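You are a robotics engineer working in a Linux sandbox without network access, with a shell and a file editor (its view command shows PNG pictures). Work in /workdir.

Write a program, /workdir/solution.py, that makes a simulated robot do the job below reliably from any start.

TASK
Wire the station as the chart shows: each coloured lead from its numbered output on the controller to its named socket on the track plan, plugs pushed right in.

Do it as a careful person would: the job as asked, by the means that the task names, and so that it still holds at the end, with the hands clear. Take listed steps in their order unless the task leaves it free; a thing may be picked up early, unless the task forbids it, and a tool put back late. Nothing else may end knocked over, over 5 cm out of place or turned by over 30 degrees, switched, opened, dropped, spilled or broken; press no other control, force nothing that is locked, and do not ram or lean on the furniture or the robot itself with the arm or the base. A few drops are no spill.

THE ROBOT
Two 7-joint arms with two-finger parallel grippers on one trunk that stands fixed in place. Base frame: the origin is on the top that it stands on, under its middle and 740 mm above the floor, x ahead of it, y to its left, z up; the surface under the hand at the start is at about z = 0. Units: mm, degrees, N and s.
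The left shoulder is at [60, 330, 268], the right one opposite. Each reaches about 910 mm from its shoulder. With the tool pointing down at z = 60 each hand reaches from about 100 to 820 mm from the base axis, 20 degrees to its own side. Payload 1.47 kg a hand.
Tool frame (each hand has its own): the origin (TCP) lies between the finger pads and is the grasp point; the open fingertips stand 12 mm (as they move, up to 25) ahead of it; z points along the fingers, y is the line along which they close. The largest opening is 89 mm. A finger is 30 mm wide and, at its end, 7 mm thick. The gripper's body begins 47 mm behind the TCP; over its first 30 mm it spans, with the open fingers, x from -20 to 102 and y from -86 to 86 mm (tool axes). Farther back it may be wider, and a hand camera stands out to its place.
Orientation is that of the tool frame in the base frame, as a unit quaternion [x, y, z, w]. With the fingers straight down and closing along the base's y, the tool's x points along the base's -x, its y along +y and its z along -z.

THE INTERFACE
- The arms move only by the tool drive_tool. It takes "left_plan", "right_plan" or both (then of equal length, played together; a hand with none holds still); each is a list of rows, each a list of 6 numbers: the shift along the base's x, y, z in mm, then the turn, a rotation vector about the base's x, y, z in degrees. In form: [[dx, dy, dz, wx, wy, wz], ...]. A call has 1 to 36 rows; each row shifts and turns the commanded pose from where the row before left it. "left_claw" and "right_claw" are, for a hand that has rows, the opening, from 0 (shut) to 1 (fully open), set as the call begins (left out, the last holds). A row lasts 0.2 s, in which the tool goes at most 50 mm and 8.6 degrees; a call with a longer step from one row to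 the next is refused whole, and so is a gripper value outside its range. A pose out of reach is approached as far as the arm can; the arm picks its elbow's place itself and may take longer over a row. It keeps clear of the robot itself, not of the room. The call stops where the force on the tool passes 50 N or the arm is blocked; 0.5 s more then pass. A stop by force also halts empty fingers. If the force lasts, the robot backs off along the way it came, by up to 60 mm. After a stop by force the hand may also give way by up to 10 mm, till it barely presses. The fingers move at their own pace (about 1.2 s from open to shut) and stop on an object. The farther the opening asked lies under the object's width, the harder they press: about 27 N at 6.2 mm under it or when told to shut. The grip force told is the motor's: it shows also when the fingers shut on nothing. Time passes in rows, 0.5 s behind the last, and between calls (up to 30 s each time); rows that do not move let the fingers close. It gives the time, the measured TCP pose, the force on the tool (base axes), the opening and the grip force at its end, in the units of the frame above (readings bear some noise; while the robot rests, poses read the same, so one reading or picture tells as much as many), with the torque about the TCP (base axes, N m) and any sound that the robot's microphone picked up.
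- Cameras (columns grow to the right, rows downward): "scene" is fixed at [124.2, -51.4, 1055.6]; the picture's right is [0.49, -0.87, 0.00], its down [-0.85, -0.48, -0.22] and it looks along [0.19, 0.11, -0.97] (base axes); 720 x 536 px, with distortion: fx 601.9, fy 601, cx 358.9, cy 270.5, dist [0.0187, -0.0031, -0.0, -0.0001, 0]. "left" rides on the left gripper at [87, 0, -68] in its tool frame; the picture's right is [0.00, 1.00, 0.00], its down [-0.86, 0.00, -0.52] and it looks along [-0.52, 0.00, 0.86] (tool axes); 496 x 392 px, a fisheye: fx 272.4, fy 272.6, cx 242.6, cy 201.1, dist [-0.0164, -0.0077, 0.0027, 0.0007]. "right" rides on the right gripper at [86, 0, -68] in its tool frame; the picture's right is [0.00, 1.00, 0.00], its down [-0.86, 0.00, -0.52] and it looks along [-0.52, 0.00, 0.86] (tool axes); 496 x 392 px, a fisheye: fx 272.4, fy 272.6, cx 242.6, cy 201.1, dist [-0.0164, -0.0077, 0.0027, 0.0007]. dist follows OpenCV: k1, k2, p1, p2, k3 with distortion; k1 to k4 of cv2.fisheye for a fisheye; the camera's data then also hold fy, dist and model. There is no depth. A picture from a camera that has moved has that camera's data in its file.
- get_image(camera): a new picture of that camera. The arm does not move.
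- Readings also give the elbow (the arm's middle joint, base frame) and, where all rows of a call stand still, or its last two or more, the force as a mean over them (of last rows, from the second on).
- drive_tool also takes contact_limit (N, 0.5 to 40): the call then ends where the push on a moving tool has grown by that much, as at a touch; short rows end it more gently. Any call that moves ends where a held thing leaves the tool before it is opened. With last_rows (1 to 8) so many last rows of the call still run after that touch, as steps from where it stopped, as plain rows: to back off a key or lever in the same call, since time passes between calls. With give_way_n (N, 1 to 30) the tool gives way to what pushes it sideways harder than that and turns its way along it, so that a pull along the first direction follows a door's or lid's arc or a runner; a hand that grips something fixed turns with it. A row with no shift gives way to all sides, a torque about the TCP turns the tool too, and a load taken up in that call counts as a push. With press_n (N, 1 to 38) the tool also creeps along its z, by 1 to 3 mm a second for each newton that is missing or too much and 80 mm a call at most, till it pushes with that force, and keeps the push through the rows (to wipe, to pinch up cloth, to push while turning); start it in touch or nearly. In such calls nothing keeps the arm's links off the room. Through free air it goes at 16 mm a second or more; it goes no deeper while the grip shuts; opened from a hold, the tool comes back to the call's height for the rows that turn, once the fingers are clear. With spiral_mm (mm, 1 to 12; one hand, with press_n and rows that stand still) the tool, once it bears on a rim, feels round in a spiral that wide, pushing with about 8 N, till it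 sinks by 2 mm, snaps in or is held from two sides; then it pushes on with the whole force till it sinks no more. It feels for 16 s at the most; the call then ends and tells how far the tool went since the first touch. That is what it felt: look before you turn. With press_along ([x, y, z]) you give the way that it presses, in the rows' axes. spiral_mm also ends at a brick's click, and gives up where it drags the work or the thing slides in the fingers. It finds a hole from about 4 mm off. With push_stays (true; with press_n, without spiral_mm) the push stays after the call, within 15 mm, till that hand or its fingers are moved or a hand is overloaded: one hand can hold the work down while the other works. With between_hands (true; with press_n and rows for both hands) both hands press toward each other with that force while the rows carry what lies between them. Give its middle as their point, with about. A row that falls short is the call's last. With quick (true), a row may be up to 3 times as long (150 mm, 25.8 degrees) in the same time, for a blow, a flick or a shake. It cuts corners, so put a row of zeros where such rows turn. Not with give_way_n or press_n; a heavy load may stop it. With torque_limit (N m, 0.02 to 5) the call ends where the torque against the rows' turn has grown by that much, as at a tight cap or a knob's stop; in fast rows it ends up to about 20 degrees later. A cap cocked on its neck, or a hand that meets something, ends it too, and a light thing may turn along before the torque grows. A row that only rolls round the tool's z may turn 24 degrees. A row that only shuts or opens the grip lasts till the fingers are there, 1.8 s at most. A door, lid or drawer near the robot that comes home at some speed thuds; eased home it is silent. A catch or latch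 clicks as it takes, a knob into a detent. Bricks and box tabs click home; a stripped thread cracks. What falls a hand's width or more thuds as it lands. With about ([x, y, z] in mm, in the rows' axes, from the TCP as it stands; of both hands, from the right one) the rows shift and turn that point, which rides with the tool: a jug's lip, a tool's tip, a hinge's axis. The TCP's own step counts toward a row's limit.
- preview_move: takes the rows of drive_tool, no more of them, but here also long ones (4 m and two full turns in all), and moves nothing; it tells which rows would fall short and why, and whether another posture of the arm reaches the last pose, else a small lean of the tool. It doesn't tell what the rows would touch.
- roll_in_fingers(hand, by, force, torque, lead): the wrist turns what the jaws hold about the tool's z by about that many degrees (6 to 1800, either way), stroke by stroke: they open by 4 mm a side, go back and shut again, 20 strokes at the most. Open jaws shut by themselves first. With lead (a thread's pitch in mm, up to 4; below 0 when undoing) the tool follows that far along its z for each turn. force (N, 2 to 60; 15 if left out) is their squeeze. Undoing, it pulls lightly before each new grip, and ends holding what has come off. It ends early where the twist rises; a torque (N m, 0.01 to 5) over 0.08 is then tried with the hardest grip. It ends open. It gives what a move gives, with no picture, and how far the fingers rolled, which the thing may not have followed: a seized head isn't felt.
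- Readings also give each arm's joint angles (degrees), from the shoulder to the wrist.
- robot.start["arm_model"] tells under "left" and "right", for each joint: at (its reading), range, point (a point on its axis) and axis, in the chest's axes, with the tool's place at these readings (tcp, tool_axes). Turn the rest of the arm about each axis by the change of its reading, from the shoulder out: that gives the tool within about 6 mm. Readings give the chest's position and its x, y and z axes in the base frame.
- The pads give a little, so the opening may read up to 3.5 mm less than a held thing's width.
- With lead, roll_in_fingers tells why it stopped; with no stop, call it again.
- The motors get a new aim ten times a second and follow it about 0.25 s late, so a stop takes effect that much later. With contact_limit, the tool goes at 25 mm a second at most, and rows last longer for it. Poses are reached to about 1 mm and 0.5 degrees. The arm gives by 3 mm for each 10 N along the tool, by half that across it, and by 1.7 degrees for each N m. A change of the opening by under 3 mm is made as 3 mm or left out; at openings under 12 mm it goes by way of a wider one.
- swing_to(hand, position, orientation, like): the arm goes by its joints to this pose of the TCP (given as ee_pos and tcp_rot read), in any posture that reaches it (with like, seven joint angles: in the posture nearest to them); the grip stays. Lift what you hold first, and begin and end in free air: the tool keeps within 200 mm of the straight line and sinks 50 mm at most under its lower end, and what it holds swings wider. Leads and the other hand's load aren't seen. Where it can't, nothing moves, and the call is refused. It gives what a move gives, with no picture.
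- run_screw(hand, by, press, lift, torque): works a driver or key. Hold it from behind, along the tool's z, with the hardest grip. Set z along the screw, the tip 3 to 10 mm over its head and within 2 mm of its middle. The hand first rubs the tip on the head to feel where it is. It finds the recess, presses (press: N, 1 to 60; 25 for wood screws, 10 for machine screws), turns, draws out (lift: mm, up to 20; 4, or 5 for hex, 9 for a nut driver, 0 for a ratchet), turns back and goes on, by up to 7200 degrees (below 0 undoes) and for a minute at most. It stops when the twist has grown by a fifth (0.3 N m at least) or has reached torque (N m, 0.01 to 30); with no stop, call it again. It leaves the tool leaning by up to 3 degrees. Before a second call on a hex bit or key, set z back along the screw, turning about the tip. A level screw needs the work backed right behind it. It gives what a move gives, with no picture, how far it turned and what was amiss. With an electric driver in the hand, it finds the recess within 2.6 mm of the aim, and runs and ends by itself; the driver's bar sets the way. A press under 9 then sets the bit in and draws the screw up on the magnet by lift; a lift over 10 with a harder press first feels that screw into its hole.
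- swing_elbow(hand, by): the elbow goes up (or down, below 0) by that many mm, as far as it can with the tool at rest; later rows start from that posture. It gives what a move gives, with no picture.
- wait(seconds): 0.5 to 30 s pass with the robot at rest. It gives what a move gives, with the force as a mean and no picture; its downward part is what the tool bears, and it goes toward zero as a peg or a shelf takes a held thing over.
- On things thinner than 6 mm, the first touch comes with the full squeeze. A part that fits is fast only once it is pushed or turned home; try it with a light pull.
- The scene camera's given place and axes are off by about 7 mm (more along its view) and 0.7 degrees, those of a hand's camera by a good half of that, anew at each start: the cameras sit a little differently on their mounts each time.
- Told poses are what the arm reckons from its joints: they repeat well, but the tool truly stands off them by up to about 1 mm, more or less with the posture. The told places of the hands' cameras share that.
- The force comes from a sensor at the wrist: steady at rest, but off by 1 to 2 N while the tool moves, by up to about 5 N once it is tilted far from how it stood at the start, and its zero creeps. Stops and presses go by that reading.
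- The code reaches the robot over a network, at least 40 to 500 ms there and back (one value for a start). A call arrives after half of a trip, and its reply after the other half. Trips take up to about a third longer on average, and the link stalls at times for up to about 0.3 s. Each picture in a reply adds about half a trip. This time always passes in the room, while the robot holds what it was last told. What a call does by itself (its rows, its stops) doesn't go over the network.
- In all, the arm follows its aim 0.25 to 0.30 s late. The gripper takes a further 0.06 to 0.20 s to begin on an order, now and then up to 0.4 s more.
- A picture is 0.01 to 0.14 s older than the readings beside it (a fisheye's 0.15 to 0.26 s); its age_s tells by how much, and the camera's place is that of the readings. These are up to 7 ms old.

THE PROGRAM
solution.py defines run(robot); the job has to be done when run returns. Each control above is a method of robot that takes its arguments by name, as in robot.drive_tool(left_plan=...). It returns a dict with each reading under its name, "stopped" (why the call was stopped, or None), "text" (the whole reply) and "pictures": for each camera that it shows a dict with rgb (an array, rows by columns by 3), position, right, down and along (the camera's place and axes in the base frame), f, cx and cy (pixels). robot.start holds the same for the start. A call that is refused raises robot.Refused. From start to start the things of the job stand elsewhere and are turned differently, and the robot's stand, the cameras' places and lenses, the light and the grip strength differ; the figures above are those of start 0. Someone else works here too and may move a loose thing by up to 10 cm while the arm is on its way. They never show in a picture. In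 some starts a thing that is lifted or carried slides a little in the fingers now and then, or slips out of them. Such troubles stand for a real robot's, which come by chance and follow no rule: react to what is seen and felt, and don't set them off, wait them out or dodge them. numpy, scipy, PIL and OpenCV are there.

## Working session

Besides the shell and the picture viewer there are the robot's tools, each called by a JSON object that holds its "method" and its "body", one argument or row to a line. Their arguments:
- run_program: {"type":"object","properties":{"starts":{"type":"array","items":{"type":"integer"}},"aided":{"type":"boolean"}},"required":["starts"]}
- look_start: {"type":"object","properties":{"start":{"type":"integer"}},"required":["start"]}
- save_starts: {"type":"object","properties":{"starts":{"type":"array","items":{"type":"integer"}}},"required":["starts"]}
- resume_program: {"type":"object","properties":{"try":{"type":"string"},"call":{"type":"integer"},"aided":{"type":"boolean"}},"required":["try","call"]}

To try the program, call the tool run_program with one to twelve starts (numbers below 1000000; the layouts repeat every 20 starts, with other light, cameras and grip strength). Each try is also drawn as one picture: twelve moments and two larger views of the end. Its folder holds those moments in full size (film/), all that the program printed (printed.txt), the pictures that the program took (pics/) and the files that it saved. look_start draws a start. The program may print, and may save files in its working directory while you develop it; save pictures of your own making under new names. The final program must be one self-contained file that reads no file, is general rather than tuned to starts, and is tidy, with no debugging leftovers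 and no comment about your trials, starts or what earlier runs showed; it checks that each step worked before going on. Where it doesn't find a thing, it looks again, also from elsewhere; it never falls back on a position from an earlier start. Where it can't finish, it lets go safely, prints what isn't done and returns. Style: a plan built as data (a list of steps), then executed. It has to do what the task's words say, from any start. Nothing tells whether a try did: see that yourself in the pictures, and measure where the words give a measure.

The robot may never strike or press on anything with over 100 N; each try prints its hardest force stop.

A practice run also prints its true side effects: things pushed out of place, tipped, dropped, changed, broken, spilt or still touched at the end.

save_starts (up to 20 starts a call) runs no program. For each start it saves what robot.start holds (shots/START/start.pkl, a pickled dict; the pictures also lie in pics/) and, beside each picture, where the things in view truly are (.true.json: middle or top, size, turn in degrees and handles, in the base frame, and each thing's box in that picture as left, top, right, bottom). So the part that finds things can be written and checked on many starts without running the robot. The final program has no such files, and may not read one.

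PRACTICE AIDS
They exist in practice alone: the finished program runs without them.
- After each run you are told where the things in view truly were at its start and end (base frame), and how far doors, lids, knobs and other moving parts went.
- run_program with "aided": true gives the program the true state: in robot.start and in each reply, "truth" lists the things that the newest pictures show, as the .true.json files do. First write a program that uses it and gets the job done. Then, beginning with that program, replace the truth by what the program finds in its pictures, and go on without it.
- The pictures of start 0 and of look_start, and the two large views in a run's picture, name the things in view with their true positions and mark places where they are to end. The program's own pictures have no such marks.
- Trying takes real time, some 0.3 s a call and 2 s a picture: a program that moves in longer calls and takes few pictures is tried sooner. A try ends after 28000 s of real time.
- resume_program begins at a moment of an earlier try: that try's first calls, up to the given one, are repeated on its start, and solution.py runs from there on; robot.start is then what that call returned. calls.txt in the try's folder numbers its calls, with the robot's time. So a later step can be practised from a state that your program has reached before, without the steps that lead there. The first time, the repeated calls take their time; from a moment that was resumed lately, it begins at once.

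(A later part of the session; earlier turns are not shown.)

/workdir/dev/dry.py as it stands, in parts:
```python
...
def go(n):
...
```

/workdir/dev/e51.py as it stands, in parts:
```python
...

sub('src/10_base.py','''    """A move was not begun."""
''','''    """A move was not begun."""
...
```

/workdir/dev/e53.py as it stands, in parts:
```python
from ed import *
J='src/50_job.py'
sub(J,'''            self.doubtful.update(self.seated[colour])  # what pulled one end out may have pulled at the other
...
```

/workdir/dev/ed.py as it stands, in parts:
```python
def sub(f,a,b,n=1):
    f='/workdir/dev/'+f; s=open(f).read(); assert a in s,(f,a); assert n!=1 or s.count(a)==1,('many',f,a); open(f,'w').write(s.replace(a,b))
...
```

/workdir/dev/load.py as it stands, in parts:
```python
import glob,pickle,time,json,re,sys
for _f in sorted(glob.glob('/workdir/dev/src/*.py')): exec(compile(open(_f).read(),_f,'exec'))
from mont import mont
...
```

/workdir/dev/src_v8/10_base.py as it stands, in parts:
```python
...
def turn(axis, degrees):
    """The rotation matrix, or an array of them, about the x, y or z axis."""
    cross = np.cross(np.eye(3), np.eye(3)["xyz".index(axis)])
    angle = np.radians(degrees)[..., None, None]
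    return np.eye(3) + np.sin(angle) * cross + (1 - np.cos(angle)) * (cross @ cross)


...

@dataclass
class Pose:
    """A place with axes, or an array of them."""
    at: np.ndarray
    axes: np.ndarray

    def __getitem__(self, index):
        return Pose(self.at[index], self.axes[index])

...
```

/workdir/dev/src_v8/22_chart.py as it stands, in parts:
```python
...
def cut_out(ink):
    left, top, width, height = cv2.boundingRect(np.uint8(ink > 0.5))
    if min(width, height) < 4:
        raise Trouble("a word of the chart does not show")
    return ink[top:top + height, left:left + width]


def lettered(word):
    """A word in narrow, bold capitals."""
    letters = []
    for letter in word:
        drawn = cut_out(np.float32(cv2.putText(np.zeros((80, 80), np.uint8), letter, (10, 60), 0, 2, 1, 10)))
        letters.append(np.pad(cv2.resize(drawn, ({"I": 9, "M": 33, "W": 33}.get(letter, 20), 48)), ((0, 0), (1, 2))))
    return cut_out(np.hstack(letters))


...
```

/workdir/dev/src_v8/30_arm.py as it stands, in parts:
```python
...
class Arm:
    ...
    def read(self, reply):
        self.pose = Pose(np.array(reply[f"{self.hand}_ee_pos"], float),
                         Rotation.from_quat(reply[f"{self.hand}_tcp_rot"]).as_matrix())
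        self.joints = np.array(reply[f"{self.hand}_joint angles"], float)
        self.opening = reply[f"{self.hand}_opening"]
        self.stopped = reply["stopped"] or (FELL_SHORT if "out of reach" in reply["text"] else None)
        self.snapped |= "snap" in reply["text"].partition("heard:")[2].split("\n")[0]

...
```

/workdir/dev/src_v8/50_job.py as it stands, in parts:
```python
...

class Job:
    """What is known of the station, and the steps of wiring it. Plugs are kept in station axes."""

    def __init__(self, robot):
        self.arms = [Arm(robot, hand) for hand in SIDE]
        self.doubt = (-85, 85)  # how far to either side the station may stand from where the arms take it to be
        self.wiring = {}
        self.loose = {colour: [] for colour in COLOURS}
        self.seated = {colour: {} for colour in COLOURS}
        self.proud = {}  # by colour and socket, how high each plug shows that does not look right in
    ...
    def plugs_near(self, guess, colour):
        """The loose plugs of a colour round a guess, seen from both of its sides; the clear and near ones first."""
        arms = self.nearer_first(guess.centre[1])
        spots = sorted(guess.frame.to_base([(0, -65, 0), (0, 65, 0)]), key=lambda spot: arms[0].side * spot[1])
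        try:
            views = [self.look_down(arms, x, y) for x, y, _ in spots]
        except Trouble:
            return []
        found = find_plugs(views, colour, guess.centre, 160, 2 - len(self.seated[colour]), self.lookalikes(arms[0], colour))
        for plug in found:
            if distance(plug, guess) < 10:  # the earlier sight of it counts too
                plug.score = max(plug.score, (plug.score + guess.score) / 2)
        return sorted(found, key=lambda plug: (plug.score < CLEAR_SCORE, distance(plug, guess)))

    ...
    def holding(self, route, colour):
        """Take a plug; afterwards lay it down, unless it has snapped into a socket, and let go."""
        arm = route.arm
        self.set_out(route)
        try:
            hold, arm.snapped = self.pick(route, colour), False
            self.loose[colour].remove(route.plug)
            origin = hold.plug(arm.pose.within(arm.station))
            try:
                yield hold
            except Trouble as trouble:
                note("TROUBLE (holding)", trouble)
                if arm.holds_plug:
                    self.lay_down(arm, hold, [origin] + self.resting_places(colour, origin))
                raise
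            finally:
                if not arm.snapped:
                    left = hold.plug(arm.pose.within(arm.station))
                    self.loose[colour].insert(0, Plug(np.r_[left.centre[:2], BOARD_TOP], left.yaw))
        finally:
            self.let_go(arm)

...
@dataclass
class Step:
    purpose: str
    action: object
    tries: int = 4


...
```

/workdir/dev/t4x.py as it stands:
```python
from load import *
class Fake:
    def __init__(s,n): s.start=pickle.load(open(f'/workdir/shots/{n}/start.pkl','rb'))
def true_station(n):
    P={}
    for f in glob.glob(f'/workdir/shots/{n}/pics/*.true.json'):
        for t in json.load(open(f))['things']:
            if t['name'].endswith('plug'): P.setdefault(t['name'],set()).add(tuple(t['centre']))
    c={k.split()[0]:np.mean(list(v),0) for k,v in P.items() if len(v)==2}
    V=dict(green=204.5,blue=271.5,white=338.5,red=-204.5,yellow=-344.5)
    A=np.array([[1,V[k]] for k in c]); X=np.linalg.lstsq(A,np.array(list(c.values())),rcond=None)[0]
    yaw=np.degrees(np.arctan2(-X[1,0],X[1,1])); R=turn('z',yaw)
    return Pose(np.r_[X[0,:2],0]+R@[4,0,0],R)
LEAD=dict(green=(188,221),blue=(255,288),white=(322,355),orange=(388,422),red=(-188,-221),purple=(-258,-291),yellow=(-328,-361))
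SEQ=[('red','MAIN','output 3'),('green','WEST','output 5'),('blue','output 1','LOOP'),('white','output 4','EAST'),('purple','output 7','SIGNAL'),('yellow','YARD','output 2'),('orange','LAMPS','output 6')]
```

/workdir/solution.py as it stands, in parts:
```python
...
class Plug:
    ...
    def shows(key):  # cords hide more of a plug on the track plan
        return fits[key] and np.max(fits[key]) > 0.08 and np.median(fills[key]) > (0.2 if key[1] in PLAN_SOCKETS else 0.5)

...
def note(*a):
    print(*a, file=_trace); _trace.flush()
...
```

View /tmp/a.png

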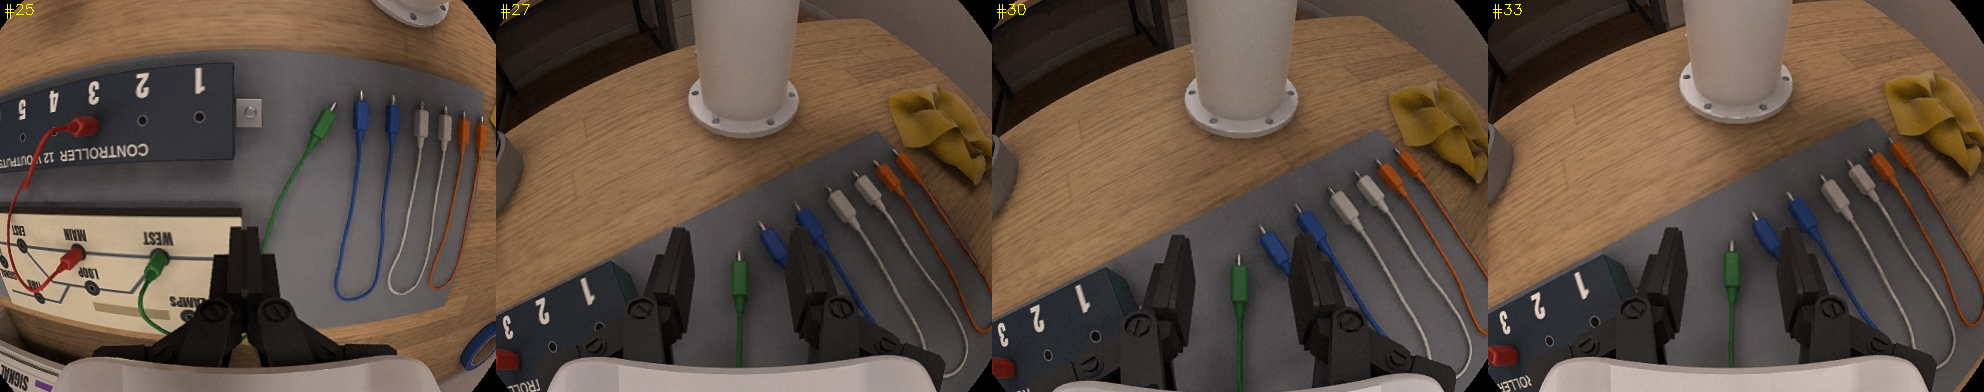

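```bash
cd /workdir/dev; cat > t61.py <<'E'
import sys
args=sys.argv[1:]; sys.argv=sys.argv[:1]
exec(open('dry.py').read())
_ts=true_station
if not args:
    for n in range(20):
        S=_ts(n); print(n,S.at.round(),round(S.yaw,1),end=' | ')
for a in args:
    x,y,w,n=map(float,a.split(','))
    true_station=lambda n: Pose(np.array([x,y,0.]),turn('z',w))
    print(a,end=' '); go(int(n))
E
python3 t61.py; echo; (timeout 560 python3 t61.py 172,-60,-6,1 172,130,6,2 172,-60,6,3 172,130,-6,4 180,0,0,5 180,110,3,6 > /tmp/d1.txt 2>&1 &  timeout 560 python3 t61.py 300,-60,-6,7 300,130,6,8 300,-60,6,9 300,130,-6,10 185,-45,4,11 190,120,-4,12 > /tmp/d2.txt 2>&1; wait); cat /tmp/d1.txt /tmp/d2.txt | cut -c1-420
```

```text
0 [249. -38.   0.] -2.3 | 1 [261.  14.   0.] -1.4 | 2 [254. -36.   0.] -0.7 | 3 [206.  66.   0.] -1.1 | 4 [266. -41.   0.] 3.5 | 5 [220.   9.   0.] -1.5 | 6 [271.  62.   0.] -2.3 | 7 [182.  55.   0.] -0.0 | 8 [253.  67.   0.] -0.4 | 9 [230. -36.   0.] -2.4 | 10 [244. -33.   0.] -0.3 | 11 [254. -40.   0.] -2.4 | 12 [232.   5.   0.] -0.0 | 13 [213.   7.   0.] 0.7 | 14 [182. -45.   0.] -0.0 | 15 [263. -37.   0.] -1.8 | 16 [274. -36.   0.] 2.3 | 17 [276. 112.   0.] 2.8 | 18 [253. -30.   0.] -5.2 | 19 [216.   6.   0.] -1.6 | 
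172,-60,-6,1 Could not plug the purple lead into output 7: the purple plug keeps lying awkwardly
Could not plug the purple lead into output 7: the purple plug keeps lying awkwardly
Could not plug the purple lead into output 7: the purple plug keeps lying awkwardly
Could not plug the purple lead into output 7: the purple plug keeps lying awkwardly
Could not plug the purple lead into output 7: the purple plug keeps lying awkwardly
Could not plug the purple lead into output 7: the purple plug keeps lying awkwardly
Could not plug the purple lead into SIGNAL: the purple plug keeps lying awkwardly
Could not plug the purple lead into SIGNAL: the purple plug keeps lying awkwardly
Could not plug the purple lead into SIGNAL: the purple plug keeps lying awkwardly
Could not plug the purple lead into SIGNAL: the purple plug keeps lying awkwardly
Could not plug the purple lead into SIGNAL: the purple plug keeps lying awkwardly
Could not plug the purple lead into SIGNAL: the purple plug keeps lying awkwardly
Could not plug the yellow lead into YARD: the yellow plug keeps lying awkwardly
Could not plug the yellow lead into YARD: the yellow plug keeps lying awkwardly
Could not plug the purple lead into output 7: the purple plug keeps lying awkwardly
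Could not plug the purple lead into output 7: the purple plug keeps lying awkwardly
Could not plug the purple lead into output 7: the purple plug keeps lying awkwardly
Could not plug the purple lead into output 7: the purple plug keeps lying awkwardly
Could not plug the purple lead into output 7: the purple plug keeps lying awkwardly
Could not plug the purple lead into output 7: the purple plug keeps lying awkwardly
Could not plug the purple lead into SIGNAL: the purple plug keeps lying awkwardly
Could not plug the purple lead into SIGNAL: the purple plug keeps lying awkwardly
Could not plug the purple lead into SIGNAL: the purple plug keeps lying awkwardly
Could not plug the purple lead into SIGNAL: the purple plug keeps lying awkwardly
Could not plug the purple lead into SIGNAL: the purple plug keeps lying awkwardly
Could not plug the purple lead into SIGNAL: the purple plug keeps lying awkwardly
Could not plug the purple lead into output 7: the purple plug keeps lying awkwardly
Could not plug the purple lead into output 7: the purple plug keeps lying awkwardly
Could not plug the purple lead into output 7: the purple plug keeps lying awkwardly
Could not plug the purple lead into output 7: the purple plug keeps lying awkwardly
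Could not plug the purple lead into output 7: the purple plug keeps lying awkwardly
Could not plug the purple lead into output 7: the purple plug keeps lying awkwardly
Could not plug the purple lead into SIGNAL: the purple plug keeps lying awkwardly
Could not plug the purple lead into SIGNAL: the purple plug keeps lying awkwardly
Could not plug the purple lead into SIGNAL: the purple plug keeps lying awkwardly
Could not plug the purple lead into SIGNAL: the purple plug keeps lying awkwardly
Could not plug the purple lead into SIGNAL: the purple plug keeps lying awkwardly
Could not plug the purple lead into SIGNAL: the purple plug keeps lying awkwardly
Could not plug the purple lead into output 7: the purple plug keeps lying awkwardly
Could not plug the purple lead into output 7: the purple plug keeps lying awkwardly
Could not plug the purple lead into output 7: the purple plug keeps lying awkwardly
Could not plug the purple lead into output 7: the purple plug keeps lying awkwardly
Could not plug the purple lead into output 7: the purple plug keeps lying awkwardly
Could not plug the purple lead into output 7: the purple plug keeps lying awkwardly
Could not plug the purple lead into SIGNAL: the purple plug keeps lying awkwardly
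Could not plug the purple lead into SIGNAL: the purple plug keeps lying awkwardly
Could not plug the purple lead into SIGNAL: the purple plug keeps lying awkwardly
Could not plug the purple lead into SIGNAL: the purple plug keeps lying awkwardly
Could not plug the purple lead into SIGNAL: the purple plug keeps lying awkwardly
Could not plug the purple lead into SIGNAL: the purple plug keeps lying awkwardly
Could not plug the purple lead into output 7: the purple plug keeps lying awkwardly
Could not plug the purple lead into output 7: the purple plug keeps lying awkwardly
Could not plug the purple lead into output 7: the purple plug keeps lying awkwardly
Could not plug the purple lead into output 7: the purple plug keeps lying awkwardly
Could not plug the purple lead into output 7: the purple plug keeps lying awkwardly
Could not plug the purple lead into output 7: the purple plug keeps lying awkwardly
Could not plug the purple lead into SIGNAL: the purple plug keeps lying awkwardly
Could not plug the purple lead into SIGNAL: the purple plug keeps lying awkwardly
Could not plug the purple lead into SIGNAL: the purple plug keeps lying awkwardly
Could not plug the purple lead into SIGNAL: the purple plug keeps lying awkwardly
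Could not plug the purple lead into SIGNAL: the purple plug keeps lying awkwardly
Could not plug the purple lead into SIGNAL: the purple plug keeps lying awkwardly
Not done: plug the purple lead into output 7
Not done: plug the purple lead into SIGNAL
1 401s  MA:r.1/0    3:r1.4/30   WE:r.1/-45  5:l1.2/120  1:r.2/-15  LO:l.6/-60  7:nonenoner.4/45  <U 0 0 False>nonenoner1.2/0   <U 0 0 False>nonenonel1.3/45  [the purple plug keeps lying awkwardly] 7:nonenonel1.9/-180nonenoner2.1/-180nonenoner2.9/45  <U 0 0 False>[the purple plug keeps lying awkwardly] 7:nonenonel3.8/-180nonenoner4.0/0   nonenoner4.6/-180[the purple plug keeps lying awkwardly] 7:nonenonel5.0/45  nonen
7 46s  MA:r.1/-15  3:r.0/15   WE:l.0/-45  5:l.0/15   1:l.1/15   LO:l.7/-60  7:r.6/-30  SI:r.3/45   4:l.1/15   EA:l.6/0    YA:r.8/-75  2:r.1/15   LA:l.2/-45  6:l.5/0    MA:l.3 3:l.1 LA:r.2 6:l.2 YA:r.4 2:r.1 WE:r.0 5:l.2 1:l.0 LO:l.3 7:l.0 SI:l.0 4:l.2 EA:r.5
300,130,6,8 The station is wired.
8 44s  MA:r.1/-15  3:r.0/15   WE:l1.1/-45 <U 0 0 False><U 0 1 False><U 0 -0.6 False><U 45 0 False><U -45 0 False> 5:l.1/15   1:l1.0/60   LO:l1.0/0    7:r.0/0    SI:l.1/30   4:l.3/15   EA:l.4/0    YA:r.8/-75  2:r.1/0    LA:l.4/-60  6:l.8/0    MA:l.3 3:r.2 LA:l.1 6:r.2 YA:r.4 2:r.1 WE:l.2 5:l.2 1:l.1 LO:l.6 7:l.0 SI:l.0 4:r.2 EA:r.4
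300,-60,6,9 The station is wired.
9 46s  MA:r.1/-15  3:r.1/0    WE:l.1/-45  5:l.3/15   1:l.0/0    LO:l.6/-60  7:r.8/-45  SI:r.1/30   4:l.0/15   EA:l.5/0    YA:r.9/-90  2:r.1/15   LA:l.2/-60  6:l.3/0    MA:r.3 3:l.2 LA:r.1 6:l.2 YA:r.1 2:r.1 WE:r.0 5:l.2 1:r.1 LO:r.2 7:r.0 SI:l.1 4:l.1 EA:r.4
300,130,-6,10 The station is wired.
10 44s  MA:r.1/-15  3:r.0/15   WE:l.7/-30  5:l.0/15   1:l.9/60   LO:l.9/-105 7:r.0/15   SI:l.1/30   4:l.6/30   EA:l.4/0    YA:r.8/-75  2:r.2/0    LA:l.4/-60  6:l1.3/0    MA:l.3 3:r.2 LA:l.1 6:r.2 YA:r.4 2:r.2 WE:l.6 5:r.2 1:r.1 LO:r.6<U 0 0 False><U 0 1 False><U 0 -0.6 False><U 45 0 False><U -45 0 False> 7:l.1 SI:l.0 4:r.4 EA:r.4
185,-45,4,11 The station is wired.
11 46s  MA:r.1/-15  3:l.2/30   WE:r.1/-45  5:l.6/0    1:r.4/-15  LO:l.6/-60  7:l.8/-30  SI:l.3/45   4:l.1/15   EA:l.4/0    YA:r.6/-75  2:r.2/-15  LA:l.4/-60  6:l.6/0    MA:l.3 3:l.7 LA:r.1 6:l.2 YA:r.4 2:r.3 WE:r.0 5:r.2 1:r.0 LO:r.2 7:r.0 SI:l.1 4:l.2<U 0 0 False><U 0 1 False><U 0 -0.6 False><U 45 0 False><U -45 0 False> EA:r.5
190,120,-4,12 The station is wired.
12 49s  MA:r.2/-15  3:r.2/30   WE:l1.4/45   5:l.7/75   1:l2.1l.0/0   l2.5/75   LO:l1.4/0    7:l.2/45   SI:l.1/30   4:l1.6/75   EA:l.6/0    YA:r1.1/-75  2:r.6/30   LA:l.7/15   6:l1.5/75   MA:l.3 3:r.8 LA:l.1<U 0 0 False> 6:r.3 YA:r.4 2:r.5 WE:r.0 5:r.2 1:l.6<U 0 0 False> LO:r.7 7:r.0 SI:l.0 4:r.5 EA:r.4
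```

```bash
cd /workdir/dev; (timeout 560 python3 t61.py 182,110,0,2 182,0,0,5 200,115,3,6 205,-45,-3,1 215,-45,-6,3 215,115,6,4 > /tmp/d1.txt 2>&1 &  timeout 560 python3 t61.py 182,80,0,8 182,-20,0,9 225,115,-5,10 225,-45,6,11 200,60,3,12 200,-40,-2,13 > /tmp/d2.txt 2>&1; wait); cat /tmp/d1.txt /tmp/d2.txt | uniq | cut -c1-260
```

```text
182,110,0,2 The station is wired.
2 45s  MA:r.2/-15  3:l.5/75   WE:r1.3/0    5:l.6/60   1:l2.2l.2/105  LO:l1.3/-60  7:l.2/30   SI:l.1/30   4:l1.8/75   EA:l.6/0    YA:r1.0/-75  2:r.4/30   LA:l.8/15   6:l1.9/75   MA:l.3 3:l1.5 LA:l.0<U 0 0 False> 6:r.9 YA:r.4 2:r.6 WE:l.3 5:r.6 1:r.0 LO:r.2 7:l.
182,0,0,5 The station is wired.
5 48s  MA:r.1/-15  3:l.3/60   WE:r.2/-30  5:l.3/30   1:r.3/0    LO:l.6/-60  7:l.3/0    SI:l.2/30   4:l.4/30   EA:l.3/0    YA:r.5/-75  2:r.1/0    LA:l.3/-60  6:l.3/0    MA:l.3 3:r.8 LA:r.0 6:l.2 YA:r.4 2:r.1 WE:r.4 5:l.8 1:r.2 LO:r.2 7:l.2 SI:l.0 4:l.8 EA:r.5
200,115,3,6 The station is wired.
6 45s  MA:r.1/-15  3:r.2/15   WE:l1.4/45   5:l.5/60   1:l2.0l.0/75   LO:l1.2/-60  7:l.1/30   SI:l.1/30   4:l1.7/15   EA:l.6/-60  YA:r.6/-75  2:r.6/30   LA:l.8/15   6:l1.7/75   MA:l.3 3:r.2 LA:r.1 6:l1.0 YA:r.5 2:r.5 WE:r.0 5:r.5 1:l.7 LO:r.4 7:l.1 SI:l.0 4:r.3
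205,-45,-3,1 The station is wired.
1 46s  MA:r.1/-15  3:l.1/30   WE:r.1/-45  5:l.1/15   1:r.1/0    LO:l.6/-60  7:l1.0/-30  SI:r.8/-45  4:l.1/15   EA:l.5/-60  YA:r.5/-75  2:r.2/-15  LA:l.2/-60  6:l.3/0    MA:l.3 3:l.6 LA:r.1 6:l.2 YA:r.4 2:r.1 WE:r.0 5:l.2 1:r.1 LO:r.2 7:r.0 SI:l.1 4:l.2 EA:r.5
215,-45,-6,3 The station is wired.
3 46s  MA:r.1/-15  3:r.2/-30  WE:r.1/-45  5:l.0/15   1:r.1/0    LO:l.7/-60  7:l.9/-30  SI:r.8/-45  4:l.1/15   EA:l.6/-60  YA:r.5/-75  2:r.2/-15  LA:l.2/-45  6:l.3/0    MA:l.3 3:r.5 LA:r.1 6:l.2 YA:r.4 2:r.1 WE:r.0 5:l.2 1:r.1 LO:r.2 7:r.0 SI:l.1 4:l.2 EA:r.5
215,115,6,4 The station is wired.
4 41s  MA:r.1/-15  3:r.1/15   WE:l1.3/45   5:l.3/45   1:l1.8/75   LO:l1.1/-60  7:l.1/15   SI:l.1/30   4:l1.2/15   EA:l.5/0    YA:r.8/0    2:r.6/30   LA:l.7/15   6:l1.5/30   MA:l.3 3:r.2 LA:l.1<U 0 0 False> 6:l.5 YA:r.2 2:r.5 WE:r.0 5:r1.6 1:l.5 LO:l.4 7:l.0 SI
182,80,0,8 The station is wired.
8 43s  MA:r.2/-15  3:l.5/75   WE:r.5/0    5:l.4/60   1:l1.7/60   LO:l1.0/-60  7:l.2/30   SI:l.1/30   4:l1.3/0    EA:l.6/-60  YA:r.8/-90  2:r.2/15   LA:l.6/15   6:l1.5/30   MA:l.3 3:r.5 LA:r.1 6:l.6 YA:r.2 2:r.2 WE:r.2 5:r.6 1:r.1 LO:r.2 7:l.1 SI:l.0 4:r.2 EA:r
182,-20,0,9 The station is wired.
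9 50s  MA:r.1/-15  3:l.2/45   WE:r.1/-45  5:l.6/15   1:r.2/0    LO:l.6/-60  7:l.2/-15  SI:l.4/15   4:l.3/30   EA:l.4/0    YA:r.5/-75  2:r.1/0    LA:l.2/-60  6:l.3/0    MA:l.3 3:l2.5 LA:r.1 6:l.2 YA:r.4 2:r.1 WE:r.0 5:l.3 1:r.1 LO:r.2 7:l.2 SI:l.0 4:l.7 EA:r.5
225,115,-5,10 The station is wired.
10 43s  MA:r.1/-15  3:r.1/15   WE:r1.1/-45  5:l.4/60   1:l1.6/75   LO:l1.1/0    7:l.1/30   SI:l.1/30   4:l1.0/15   EA:l.3/0    YA:r.8/-75  2:r.5/30   LA:l.5/-60  6:l1.4/-15  MA:l.3 3:r.2 LA:l.1<U 0 0 False> 6:r.2 YA:r.4 2:r.5 WE:r.0 5:r.5 1:l.3<U 0 0 False> LO
225,-45,6,11 The station is wired.
11 48s  MA:l.2/-15  3:l.1/30   WE:r.1/-45  5:l.0/0    1:r.1/-15  LO:l.7/-60  7:l.5/-30  SI:l.8/30   4:l.1/15   EA:l.4/0    YA:r.7/-75  2:r.4/-15  LA:l.1/-60  6:l.2/0    MA:l.3 3:l.5 LA:r.1 6:l.2 YA:r.4 2:r.5 WE:r.0 5:r.1 1:r.0 LO:r.2 7:r.0 SI:l.1 4:l.1 EA:r.5
200,60,3,12 The station is wired.
12 44s  MA:l.2/0    3:r.1/0    WE:r.3/-15  5:l.2/45   1:l1.2/45   LO:l.8/-60  7:l.1/15   SI:l.1/30   4:l.8/-15  EA:l.4/0    YA:r.6/-75  2:r.2/15   LA:l.5/-15  6:l.8/15   MA:r.4 3:r.1 LA:r.1<U 0 0 False><U 0 1 False><U 0 -0.6 False><U 45 0 False> 6:l.3 YA:r.4 2
200,-40,-2,13 The station is wired.
13 44s  MA:r.1/-15  3:r.2/-30  WE:r.1/-45  5:l.3/15   1:r.1/0    LO:l.6/-60  7:l.9/-30  SI:r.8/-45  4:l.1/15   EA:l.5/0    YA:r.5/-75  2:r.2/-15  LA:l.2/-60  6:l.3/0    MA:l.3 3:r.7 LA:r.0 6:l.2 YA:r.4 2:r.1 WE:r.0 5:l.2 1:r.1 LO:r.2 7:r.0 SI:l.1 4:l.2 EA:r.5
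```

```bash
cd /workdir/dev; python3 - <<'E'
from ed import *
s=open('src/10_base.py').read()
open('src/10_base.py','w').write('''"""Wire the station as its chart shows.

The hand cameras find the station, the leads and the chart. Each plug is then picked up by the arm that reaches it
best, carried over its socket and pushed in until it snaps. An inspection from all round follows, after which any
plug that stands proud is pushed again and any that has come out is plugged in anew.
"""
'''+s)
sub('src/22_chart.py','''        drawn = cut_out(np.float32(cv2.putText(np.zeros((80, 80), np.uint8), letter, (10, 60), 0, 2, 1, 10)))
        letters.append(np.pad(cv2.resize(drawn,''','''        ink = cut_out(np.float32(cv2.putText(np.zeros((80, 80), np.uint8), letter, (10, 60), 0, 2, 1, 10)))
        letters.append(np.pad(cv2.resize(ink,''')
step='''@dataclass
class Step:
    purpose: str
    action: object
    tries: int = 4


'''
sub('src/50_job.py',step,'')
sub('src/50_job.py','class Job:\n',step.replace('class Step:\n','class Step:\n    """One entry of a plan. Its action raises Trouble unless it has worked."""\n')+'class Job:\n')
E
cat > tidy.py <<'E'
import glob,re
s=''.join(open(f).read() for f in sorted(glob.glob('/workdir/dev/src/*.py')))
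s=s.replace('''            except Trouble as trouble:
                note("TROUBLE (holding)", trouble)
''','''            except Trouble:
''')
s=re.sub(r'(?m)^ *note\(.*\n','',s)
assert 'note(' not in s
open('/workdir/solution.py','w').write(s.rstrip()+'\n')
E
python3 tidy.py; cd ..; python3 -m py_compile solution.py; wc -l solution.py; python3 -m pyflakes solution.py 2>&1 | head; awk 'length>125{print FILENAME":"FNR": "length}' solution.py | wc -l;  awk '{print length}' solution.py | sort -n | tail -3; python3 - <<'E'
import ast,re,collections
s=open('/workdir/solution.py').read(); t=ast.parse(s)
names=collections.Counter(re.findall(r'[A-Za-z_]\w*',s))
defs=set()
for n in ast.walk(t):
    if isinstance(n,(ast.FunctionDef,ast.ClassDef)): defs.add(n.name)
    if isinstance(n,ast.Name) and isinstance(n.ctx,ast.Store): defs.add(n.id)
    if isinstance(n,ast.Attribute) and isinstance(n.ctx,ast.Store): defs.add(n.attr)
    if isinstance(n,(ast.Import,ast.ImportFrom)): defs|={a.asname or a.name for a in n.names}
print('once only:',[d for d in defs if names[d]<2])
for f in ast.walk(t):
    if isinstance(f,ast.FunctionDef):
        st={n.id for n in ast.walk(f) if isinstance(n,ast.Name) and isinstance(n.ctx,ast.Store)}|{a.arg for a in f.args.args}
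        ld={n.id for n in ast.walk(f) if isinstance(n,ast.Name) and isinstance(n.ctx,ast.Load)}
        u=st-ld-{'_','self'}
        if u: print(f.name,u)
E
grep -n "#" solution.py | cut -c1-170; grep -n "print(\|open(" solution.py
```

```text
1505 solution.py
python3.13: No module named pyflakes
11
129
130
131
once only: ['run', '__getitem__']
22:# The equipment, in mm. Station axes: origin at output 4, x toward the track plan, y to the left.
34:# The hand, in tool axes.
51:# ---------------------------------------------------------------- geometry
192:# ---------------------------------------------------------------- finding the station
201:    for hole in (0.0, 0.9):  # the metal in a socket may catch the light
272:            sways = values[10:].reshape(-1, 6) * np.repeat([0.5, 0.1], 3)  # each told pose is a little off
288:# ---------------------------------------------------------------- finding plugs
290:# Hue in degrees, and the saturations from which a pixel begins to count and fully counts.
335:    if colour == "white":  # paler than the track plan; brighter, or else a little warmer, than glare and metal
359:# Places along and beside a plug, with weights that add up to 1 where just the plug and its sleeve have the colour.
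467:            if plug.score > 0.55 and -130 < x < BOARD[1][0] and abs(y) < BOARD[1][1] + 35:  # not the arms, chart or clutter
482:        if colour == "white":  # a standing white plug can be told only from dark ground
512:            common = sum(found.values())[4:23, 2:-2]  # what all plugs share is the view's own error
517:    def shows(key):  # cords hide more of a plug on the track plan
522:# ---------------------------------------------------------------- reading the chart
590:# ---------------------------------------------------------------- kinematics and clearance
747:# ---------------------------------------------------------------- the arms
749:PARKED = np.array([50.0, -40, -55, 120, -30, 95, -130])  # the wide side of the shoulder is turned from the board
750:FOOT_RADIUS = 86.0  # the robot lets a hand no nearer to the axis of an arm's foot
770:        self.station = Pose(np.array([180.0, 30, 0]), np.eye(3))  # the nearest it can stand, until it has been seen
849:        self.call(self.robot.wait, seconds=0.5)  # pictures lag behind the readings
903:# ---------------------------------------------------------------- planning how to take a plug and where to bring it
905:# The angle from the fingers to the pin. The hand leans back to pick a plug up and forward to plug it in.
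908:# How far the hand may be yawed from a plug. The closing fingers turn the plug square to them.
912:ARCH_HEIGHT = 250.0  # here the fingers clear a cord that stands upright between two plugs
1014:# ---------------------------------------------------------------- the job
1022:# A cord hangs as its plugs are turned. Near these yaws the slack stays off the other sockets.
1025:# A cord that lies on a leaning finger slides off an upright one. Changes of yaw, with the share of the lean that is kept.
1030:SNAP_HEIGHT = 5.0  # a plug that stands higher over its seat snaps when it is pushed home
1048:        self.doubt = (-85, 85)  # how far to either side the station may stand from where the arms take it to be
1052:        self.proud = {}  # by colour and socket, how high each plug shows that does not look right in
1053:        self.doubtful = set()  # the sockets whose plug is to be pushed again however it looks
1054:        self.hidden = set()  # the sockets whose plug does not show but was felt in place
1055:        self.pressed = Counter()  # by socket, how often its plug was felt in place and pushed again
1059:    # ---- moving about
1119:    # ---- looking
1167:            if distance(plug, guess) < 10:  # the earlier sight of it counts too
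1210:    # ---- handling a plug
1246:        if touched and abs(higher) < 1.5:  # the surface under the plug is now known by touch
1387:        if self.attempt in (2, 4):  # the other end may lie better
1451:    # ---- the plans
1487:                except (Trouble, ValueError, cv2.error) as trouble:  # the last two: a picture that yields no fit
1488:                    print(f"Could not {step.purpose}: {trouble}")
1505:    print("\n".join(f"Not done: {step.purpose}" for step in undone) or "The station is wired.")
```

```bash
cd /workdir; awk 'length>120{print FNR": "$0}' solution.py
```

```text
168:         parts = (((gap - 1, gap + 9, tip + 2), (gap - 1, gap + 15, -20)), ((gap - 1, gap + 22, -12), (gap + 4, gap + 55, -50)))
169:         fingers = [self.tool.to_base([(x, side * y, z) for inner, outer, z in part for y in (inner, outer) for x in (-16, 17)])
202:         pattern = np.select([radius < 2.7, radius < 4.0, radius < 8.3], [hole, rim, 0.1 if on_plan else outside], outside)
276:             return np.r_[np.vstack(pixels).ravel(), values[:3] / 8, values[3:6] / 2, moved(values).at[2], values[10:] * 0.3]
354:     thick = cv2.morphologyEx(view.sample(likeness, grid), cv2.MORPH_OPEN, cv2.getStructuringElement(cv2.MORPH_ELLIPSE, (5, 5)))
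368:     centres = view.camera.at + np.outer((heights - view.camera.at[2]) / (spot - view.camera.at)[2], spot - view.camera.at)
398:     for rings in (((HALF_BODY - 0.3, 5.7), (0.3 - HALF_BODY, 5.7)), ((-HALF_BODY, 3.4), (-HALF_BODY - SLEEVE - 6, 1.4))):
467:             if plug.score > 0.55 and -130 < x < BOARD[1][0] and abs(y) < BOARD[1][1] + 35:  # not the arms, chart or clutter
515:             fills[key].append(view.sample(evidence[key[0]], upright_grid(view, plugs[key].centre + 3 * UP, 8, 4)).clip(0).mean())
518:         return fits[key] and np.max(fits[key]) > 0.08 and np.median(fills[key]) > (0.2 if key[1] in PLAN_SOCKETS else 0.5)
576:         chart = cv2.warpPerspective(flat.mean(2), cv2.findHomography(ends.reshape(-1, 2), straight.reshape(-1, 2))[0], (560, 460))
583:             colours.get(line + 1, "white"): (f"output {line + 1}", list(PLAN_SOCKETS)[name]) for line, name in zip(lines, names)}))
752: SEEDS = np.random.default_rng(0).uniform([-50, -60, -70, 70, -120, 20, -170], [110, 30, 70, 160, 120, 130, 170], (90, 7))
858:         return [block(BASE, at, at, radius + 25) for at, radius in balls] + [block(BASE, self.foot, self.chain.points[0], 95)]
875:         """Postures between which the joints can move evenly to a goal, straying by about a spread, and touch nothing."""
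1019: LOW_VIEWPOINTS = [(x, side * y, -side * yaw) for x, y, yaw in ((150, 270, 90), (20, 250, 65), (-90, 130, 35), (-110, 40, 0))
1025: # A cord that lies on a leaning finger slides off an upright one. Changes of yaw, with the share of the lean that is kept.
1165:         found = find_plugs(views, colour, guess.centre, 160, 2 - len(self.seated[colour]), self.lookalikes(arms[0], colour))
1214:         found = [replace(route, cost=route.cost + self.tried[arm] / 2 + self.tried[arm, route.slant]) for arm in self.arms
1215:                  for route in routes(arm, plug, goals, slants, self.obstacles(arm, plug, parked=True), self.cords(arm, plug))]
1258:         path = next((path for path in paths if arm.can_pass([*path, drawn_back(path[-1]), lifted(drawn_back(path[-1]))])), None)
1309:             way = np.vstack([np.linspace(arm.aim.stance, turned, 4), np.linspace(turned, lifted(turned, ARCH_HEIGHT), 5)])
1315:         """Places beside the boxes, off the other leads and within the cord's reach; those near the plug are preferred."""
1320:         leads = [other.along(np.arange(-170, 30, 10)) for plugs in self.loose.values() for other in plugs if other is not plug]
1321:         free = [place for place in places if all(np.linalg.norm(lead - place.centre, axis=1).min() > 24 for lead in leads)]
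1389:         goals = [replace(seated_plug(socket, TIDY_YAWS[socket] + off), score=-(off / 120) ** 2) for off in range(-180, 180, 15)]
1408:         """Comb any cord out from under a standing plug (1: toward the gap) and push it home; returns whether it snapped."""
1432:         """Push home a plug that does not look right in. If it may be out and is not felt in place, it counts as loose."""
1465:                 for socket in sorted(self.wiring[colour], key=lambda name: np.linalg.norm(SOCKETS[name] - lying[colour]))
```

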